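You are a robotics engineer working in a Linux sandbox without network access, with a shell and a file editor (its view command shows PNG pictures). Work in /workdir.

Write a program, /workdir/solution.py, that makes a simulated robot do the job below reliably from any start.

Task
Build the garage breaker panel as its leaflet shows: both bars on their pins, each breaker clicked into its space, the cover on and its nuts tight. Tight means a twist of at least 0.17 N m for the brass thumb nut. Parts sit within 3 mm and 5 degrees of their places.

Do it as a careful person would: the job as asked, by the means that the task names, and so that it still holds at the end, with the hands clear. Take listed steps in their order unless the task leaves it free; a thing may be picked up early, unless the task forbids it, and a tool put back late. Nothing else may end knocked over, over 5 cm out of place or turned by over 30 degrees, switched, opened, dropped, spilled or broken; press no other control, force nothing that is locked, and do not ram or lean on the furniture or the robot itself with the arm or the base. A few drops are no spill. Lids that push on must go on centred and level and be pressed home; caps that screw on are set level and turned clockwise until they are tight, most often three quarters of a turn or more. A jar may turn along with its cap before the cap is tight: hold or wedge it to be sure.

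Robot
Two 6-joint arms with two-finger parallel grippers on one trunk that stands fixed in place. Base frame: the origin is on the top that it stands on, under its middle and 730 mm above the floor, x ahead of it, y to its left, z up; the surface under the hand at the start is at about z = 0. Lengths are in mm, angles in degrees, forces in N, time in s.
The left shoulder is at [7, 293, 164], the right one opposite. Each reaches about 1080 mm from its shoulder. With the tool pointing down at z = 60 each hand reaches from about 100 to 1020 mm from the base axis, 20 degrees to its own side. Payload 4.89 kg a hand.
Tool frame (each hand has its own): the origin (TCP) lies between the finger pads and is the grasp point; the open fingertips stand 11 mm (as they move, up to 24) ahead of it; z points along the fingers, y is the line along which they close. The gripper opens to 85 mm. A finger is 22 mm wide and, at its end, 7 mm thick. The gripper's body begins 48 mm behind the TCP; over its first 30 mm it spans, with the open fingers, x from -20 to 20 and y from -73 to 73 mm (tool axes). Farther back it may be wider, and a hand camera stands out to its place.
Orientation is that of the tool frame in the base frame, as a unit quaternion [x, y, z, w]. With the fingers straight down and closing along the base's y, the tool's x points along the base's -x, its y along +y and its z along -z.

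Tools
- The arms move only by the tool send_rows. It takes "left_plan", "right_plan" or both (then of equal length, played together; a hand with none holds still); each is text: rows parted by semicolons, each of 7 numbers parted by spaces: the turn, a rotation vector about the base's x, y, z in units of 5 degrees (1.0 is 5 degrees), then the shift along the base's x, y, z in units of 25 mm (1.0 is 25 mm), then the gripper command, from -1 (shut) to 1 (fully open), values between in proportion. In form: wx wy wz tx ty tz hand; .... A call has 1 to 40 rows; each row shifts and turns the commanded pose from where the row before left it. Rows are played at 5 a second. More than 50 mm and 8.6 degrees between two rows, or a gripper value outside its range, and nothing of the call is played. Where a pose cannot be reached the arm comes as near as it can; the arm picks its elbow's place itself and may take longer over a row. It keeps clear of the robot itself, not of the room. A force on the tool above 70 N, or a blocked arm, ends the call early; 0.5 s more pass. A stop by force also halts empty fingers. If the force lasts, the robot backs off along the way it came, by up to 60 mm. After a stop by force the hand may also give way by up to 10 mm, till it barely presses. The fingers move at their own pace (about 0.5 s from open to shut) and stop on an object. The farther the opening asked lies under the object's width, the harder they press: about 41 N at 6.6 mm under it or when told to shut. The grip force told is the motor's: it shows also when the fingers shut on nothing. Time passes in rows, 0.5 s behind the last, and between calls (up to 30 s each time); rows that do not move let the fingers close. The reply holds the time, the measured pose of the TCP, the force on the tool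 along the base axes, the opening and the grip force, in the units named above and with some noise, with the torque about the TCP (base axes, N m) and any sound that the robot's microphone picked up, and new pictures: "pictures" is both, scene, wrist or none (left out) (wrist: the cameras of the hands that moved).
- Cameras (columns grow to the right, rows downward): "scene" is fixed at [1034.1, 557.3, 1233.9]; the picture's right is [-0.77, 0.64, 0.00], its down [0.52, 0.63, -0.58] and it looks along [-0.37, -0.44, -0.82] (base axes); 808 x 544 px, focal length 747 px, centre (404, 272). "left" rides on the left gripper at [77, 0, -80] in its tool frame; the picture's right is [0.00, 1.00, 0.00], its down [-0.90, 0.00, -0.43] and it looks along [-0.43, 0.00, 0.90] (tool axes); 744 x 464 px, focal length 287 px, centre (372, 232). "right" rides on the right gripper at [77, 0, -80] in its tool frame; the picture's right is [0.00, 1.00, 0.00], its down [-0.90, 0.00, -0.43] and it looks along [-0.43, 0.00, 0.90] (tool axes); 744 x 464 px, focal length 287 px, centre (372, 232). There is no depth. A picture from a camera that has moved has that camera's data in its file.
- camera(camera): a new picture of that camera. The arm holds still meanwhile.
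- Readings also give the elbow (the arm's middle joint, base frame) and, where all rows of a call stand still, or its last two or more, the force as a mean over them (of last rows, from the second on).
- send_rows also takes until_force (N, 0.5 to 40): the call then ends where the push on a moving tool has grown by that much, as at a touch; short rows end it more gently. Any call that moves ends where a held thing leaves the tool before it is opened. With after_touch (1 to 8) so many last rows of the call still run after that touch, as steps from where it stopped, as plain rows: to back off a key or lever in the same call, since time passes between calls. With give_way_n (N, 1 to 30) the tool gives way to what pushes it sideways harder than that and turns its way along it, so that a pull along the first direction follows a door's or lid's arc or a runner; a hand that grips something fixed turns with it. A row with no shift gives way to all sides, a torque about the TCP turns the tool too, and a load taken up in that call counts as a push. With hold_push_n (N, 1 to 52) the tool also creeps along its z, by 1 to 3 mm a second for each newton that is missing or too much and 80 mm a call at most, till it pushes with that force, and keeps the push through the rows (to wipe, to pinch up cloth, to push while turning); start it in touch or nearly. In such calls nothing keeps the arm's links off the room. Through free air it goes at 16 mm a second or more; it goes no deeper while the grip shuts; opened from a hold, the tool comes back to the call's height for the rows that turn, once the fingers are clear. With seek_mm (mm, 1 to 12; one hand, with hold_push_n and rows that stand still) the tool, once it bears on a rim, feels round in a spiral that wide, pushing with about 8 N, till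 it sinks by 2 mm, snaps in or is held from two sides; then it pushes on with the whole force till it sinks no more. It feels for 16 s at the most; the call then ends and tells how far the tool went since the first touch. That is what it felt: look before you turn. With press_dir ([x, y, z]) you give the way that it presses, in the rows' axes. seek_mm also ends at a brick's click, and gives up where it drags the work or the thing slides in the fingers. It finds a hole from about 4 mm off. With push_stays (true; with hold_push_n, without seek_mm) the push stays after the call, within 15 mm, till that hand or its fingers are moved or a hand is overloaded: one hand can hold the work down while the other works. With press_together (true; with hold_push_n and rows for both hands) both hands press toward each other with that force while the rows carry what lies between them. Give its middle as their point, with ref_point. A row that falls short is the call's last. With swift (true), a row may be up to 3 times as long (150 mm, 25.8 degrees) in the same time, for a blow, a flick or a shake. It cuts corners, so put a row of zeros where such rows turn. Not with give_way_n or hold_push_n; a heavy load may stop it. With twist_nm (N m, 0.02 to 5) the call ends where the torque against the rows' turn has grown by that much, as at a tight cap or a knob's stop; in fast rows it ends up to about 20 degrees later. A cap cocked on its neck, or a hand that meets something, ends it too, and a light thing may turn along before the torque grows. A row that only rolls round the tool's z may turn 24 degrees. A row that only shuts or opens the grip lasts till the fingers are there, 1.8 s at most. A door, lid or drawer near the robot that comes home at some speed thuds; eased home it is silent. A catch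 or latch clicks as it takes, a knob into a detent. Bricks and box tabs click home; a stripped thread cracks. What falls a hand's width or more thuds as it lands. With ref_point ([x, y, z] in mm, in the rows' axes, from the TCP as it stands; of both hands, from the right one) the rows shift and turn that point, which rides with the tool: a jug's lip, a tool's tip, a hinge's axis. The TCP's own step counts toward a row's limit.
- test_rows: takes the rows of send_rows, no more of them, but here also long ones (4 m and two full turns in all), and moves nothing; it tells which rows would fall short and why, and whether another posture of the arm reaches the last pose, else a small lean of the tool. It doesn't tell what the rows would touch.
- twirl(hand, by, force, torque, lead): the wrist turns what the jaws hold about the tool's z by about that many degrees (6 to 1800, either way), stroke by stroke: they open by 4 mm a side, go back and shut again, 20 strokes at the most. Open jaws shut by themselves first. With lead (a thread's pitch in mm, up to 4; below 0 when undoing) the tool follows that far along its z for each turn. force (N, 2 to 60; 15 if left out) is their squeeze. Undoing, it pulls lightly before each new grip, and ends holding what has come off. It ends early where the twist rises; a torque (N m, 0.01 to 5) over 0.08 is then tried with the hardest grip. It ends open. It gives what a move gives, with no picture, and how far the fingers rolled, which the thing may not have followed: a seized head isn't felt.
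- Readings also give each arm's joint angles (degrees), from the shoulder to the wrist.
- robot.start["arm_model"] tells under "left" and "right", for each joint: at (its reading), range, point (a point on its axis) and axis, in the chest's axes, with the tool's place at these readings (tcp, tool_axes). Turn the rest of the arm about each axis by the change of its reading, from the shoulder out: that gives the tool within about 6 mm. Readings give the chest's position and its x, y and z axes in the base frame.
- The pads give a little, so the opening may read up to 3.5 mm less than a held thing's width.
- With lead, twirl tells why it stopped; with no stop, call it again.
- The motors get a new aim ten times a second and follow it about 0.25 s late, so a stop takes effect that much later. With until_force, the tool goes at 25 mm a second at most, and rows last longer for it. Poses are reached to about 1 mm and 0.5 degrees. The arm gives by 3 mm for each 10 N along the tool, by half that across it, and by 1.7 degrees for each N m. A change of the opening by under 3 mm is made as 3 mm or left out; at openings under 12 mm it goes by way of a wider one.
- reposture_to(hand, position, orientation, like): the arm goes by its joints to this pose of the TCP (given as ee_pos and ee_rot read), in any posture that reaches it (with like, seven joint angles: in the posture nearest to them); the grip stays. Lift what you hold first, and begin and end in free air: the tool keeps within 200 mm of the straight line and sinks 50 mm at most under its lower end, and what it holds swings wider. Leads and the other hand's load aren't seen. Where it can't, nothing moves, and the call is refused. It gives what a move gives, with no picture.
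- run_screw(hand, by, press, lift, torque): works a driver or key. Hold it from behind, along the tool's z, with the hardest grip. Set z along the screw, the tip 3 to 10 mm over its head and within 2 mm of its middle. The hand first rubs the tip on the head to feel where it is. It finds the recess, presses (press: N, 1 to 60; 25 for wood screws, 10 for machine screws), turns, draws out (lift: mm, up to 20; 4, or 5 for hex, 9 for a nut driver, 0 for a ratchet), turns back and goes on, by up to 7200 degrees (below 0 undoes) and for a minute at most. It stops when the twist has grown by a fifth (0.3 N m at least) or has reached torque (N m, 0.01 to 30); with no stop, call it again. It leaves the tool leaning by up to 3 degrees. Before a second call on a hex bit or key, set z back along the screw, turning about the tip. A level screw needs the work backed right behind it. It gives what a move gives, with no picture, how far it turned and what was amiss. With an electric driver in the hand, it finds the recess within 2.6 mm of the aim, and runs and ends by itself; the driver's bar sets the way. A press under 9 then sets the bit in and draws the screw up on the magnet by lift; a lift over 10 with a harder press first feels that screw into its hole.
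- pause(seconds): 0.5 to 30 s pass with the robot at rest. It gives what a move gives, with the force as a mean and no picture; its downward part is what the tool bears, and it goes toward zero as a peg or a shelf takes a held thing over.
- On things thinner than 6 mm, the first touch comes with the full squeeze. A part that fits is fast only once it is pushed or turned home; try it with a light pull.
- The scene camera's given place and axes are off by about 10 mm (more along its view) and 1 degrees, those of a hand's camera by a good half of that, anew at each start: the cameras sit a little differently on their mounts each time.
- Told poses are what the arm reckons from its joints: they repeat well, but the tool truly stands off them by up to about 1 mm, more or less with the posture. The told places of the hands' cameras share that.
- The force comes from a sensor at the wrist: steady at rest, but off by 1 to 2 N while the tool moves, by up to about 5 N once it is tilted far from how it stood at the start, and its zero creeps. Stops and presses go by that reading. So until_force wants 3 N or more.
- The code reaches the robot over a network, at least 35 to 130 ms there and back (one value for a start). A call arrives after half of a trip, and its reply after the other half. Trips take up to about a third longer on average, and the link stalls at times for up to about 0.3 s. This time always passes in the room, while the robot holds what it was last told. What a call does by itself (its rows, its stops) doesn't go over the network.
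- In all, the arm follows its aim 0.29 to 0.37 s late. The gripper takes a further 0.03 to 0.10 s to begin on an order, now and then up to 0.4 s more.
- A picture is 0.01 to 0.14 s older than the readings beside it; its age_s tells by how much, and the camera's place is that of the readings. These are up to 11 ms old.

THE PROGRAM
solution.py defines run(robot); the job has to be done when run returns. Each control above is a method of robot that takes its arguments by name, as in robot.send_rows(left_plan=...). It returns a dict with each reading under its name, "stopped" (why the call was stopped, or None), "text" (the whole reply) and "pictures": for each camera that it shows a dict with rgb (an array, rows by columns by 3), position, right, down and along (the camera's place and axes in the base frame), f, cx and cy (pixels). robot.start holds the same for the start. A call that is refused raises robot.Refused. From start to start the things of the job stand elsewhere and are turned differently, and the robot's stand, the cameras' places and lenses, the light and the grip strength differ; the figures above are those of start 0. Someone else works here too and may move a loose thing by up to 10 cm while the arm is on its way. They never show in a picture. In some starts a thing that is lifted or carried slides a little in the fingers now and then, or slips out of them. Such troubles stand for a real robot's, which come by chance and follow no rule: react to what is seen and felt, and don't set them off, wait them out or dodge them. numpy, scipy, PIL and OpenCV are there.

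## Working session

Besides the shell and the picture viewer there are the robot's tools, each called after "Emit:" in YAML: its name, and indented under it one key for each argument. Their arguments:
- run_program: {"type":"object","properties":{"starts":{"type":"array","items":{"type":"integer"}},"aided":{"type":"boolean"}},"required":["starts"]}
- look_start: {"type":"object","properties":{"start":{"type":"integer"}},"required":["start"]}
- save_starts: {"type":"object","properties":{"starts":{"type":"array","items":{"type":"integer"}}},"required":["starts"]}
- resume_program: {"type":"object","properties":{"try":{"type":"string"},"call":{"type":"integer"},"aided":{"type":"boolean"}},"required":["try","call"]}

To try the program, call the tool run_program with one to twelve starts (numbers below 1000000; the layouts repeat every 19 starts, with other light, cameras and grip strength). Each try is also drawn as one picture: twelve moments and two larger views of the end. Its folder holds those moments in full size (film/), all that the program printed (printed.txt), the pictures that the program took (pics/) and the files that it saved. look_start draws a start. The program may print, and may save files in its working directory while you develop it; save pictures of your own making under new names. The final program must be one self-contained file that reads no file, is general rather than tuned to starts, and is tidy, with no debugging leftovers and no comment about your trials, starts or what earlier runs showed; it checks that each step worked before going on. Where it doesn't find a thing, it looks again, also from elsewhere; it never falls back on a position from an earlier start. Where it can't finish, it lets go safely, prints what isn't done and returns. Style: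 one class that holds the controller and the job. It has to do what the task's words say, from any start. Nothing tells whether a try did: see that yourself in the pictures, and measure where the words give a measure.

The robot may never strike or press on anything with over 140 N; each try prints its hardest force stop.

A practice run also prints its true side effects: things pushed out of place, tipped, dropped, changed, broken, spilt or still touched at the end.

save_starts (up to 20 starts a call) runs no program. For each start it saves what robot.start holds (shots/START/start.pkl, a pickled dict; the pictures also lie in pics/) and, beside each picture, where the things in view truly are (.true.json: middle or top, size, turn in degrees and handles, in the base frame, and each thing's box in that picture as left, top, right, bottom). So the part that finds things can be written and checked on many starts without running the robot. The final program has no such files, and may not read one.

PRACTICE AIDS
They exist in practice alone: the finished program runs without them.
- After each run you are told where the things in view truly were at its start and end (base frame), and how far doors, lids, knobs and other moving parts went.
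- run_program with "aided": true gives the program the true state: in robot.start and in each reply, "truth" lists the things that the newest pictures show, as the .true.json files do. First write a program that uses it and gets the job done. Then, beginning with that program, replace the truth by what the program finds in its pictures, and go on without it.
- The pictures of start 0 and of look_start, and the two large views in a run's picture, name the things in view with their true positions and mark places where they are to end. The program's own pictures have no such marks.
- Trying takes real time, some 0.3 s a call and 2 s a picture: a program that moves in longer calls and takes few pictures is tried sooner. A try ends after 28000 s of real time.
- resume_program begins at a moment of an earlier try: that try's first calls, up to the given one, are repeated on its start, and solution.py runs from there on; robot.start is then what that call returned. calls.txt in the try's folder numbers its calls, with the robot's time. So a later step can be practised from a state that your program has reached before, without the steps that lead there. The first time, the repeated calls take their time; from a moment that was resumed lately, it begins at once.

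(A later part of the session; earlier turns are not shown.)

View /workdir/v/bars_a.png

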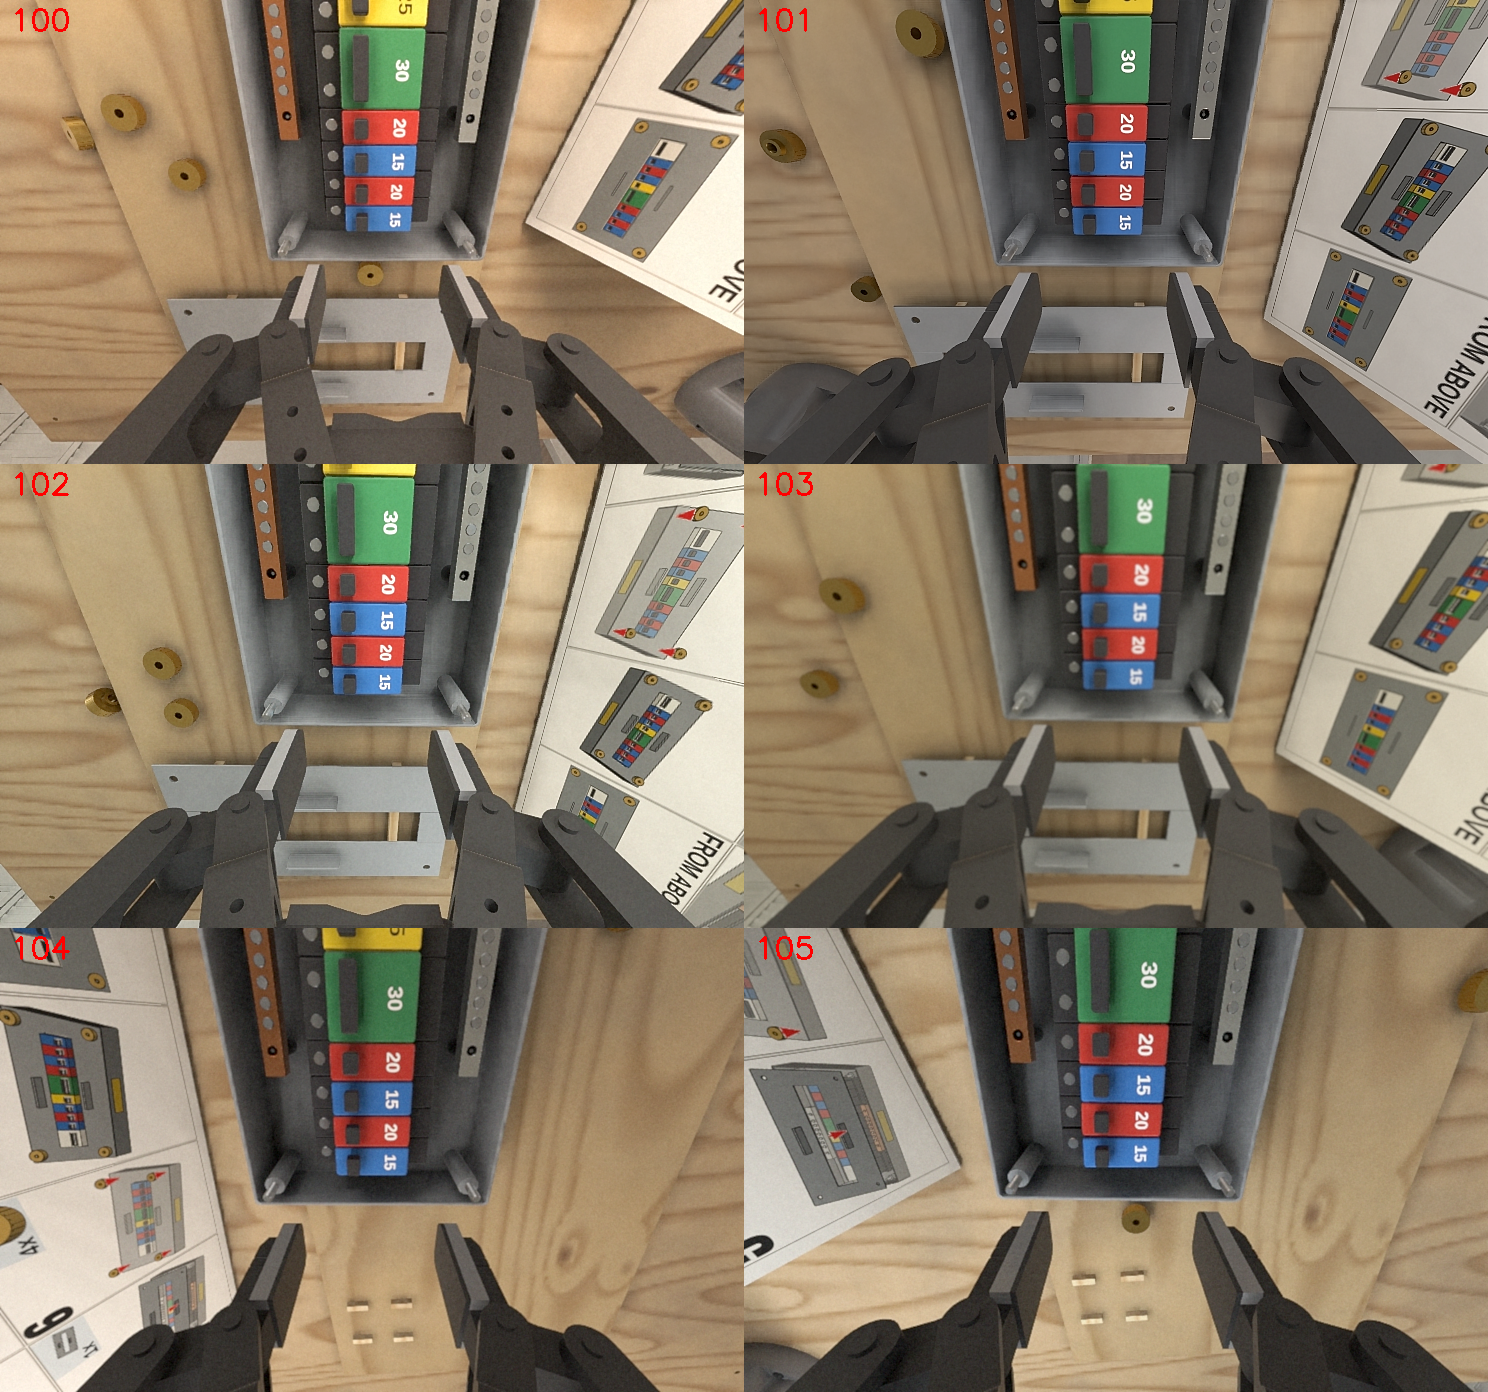

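View /workdir/v/bars_b.png

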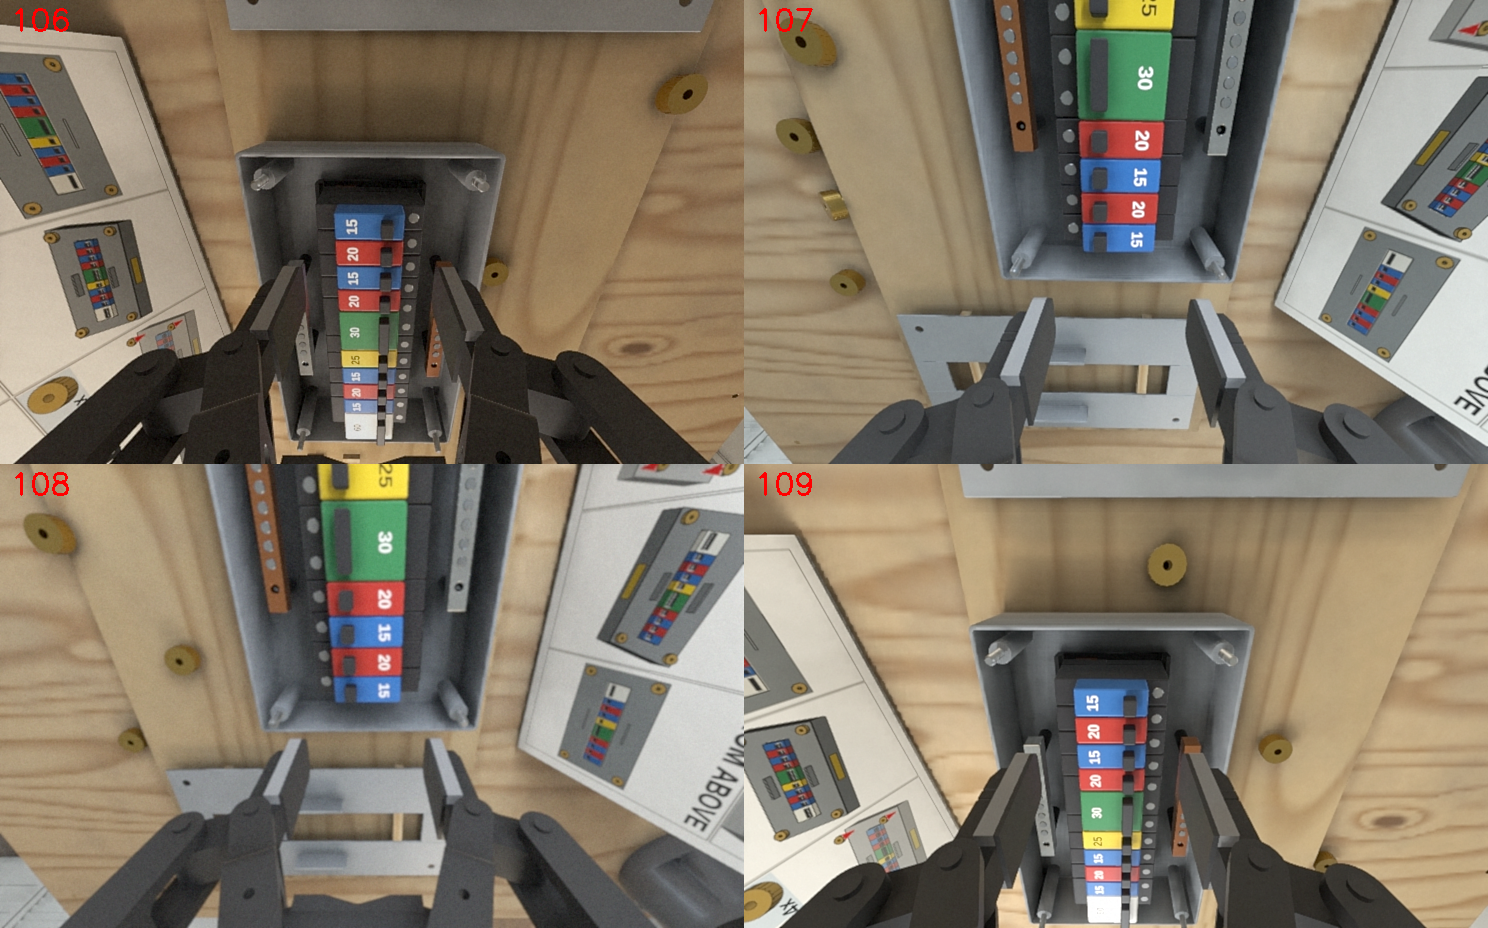

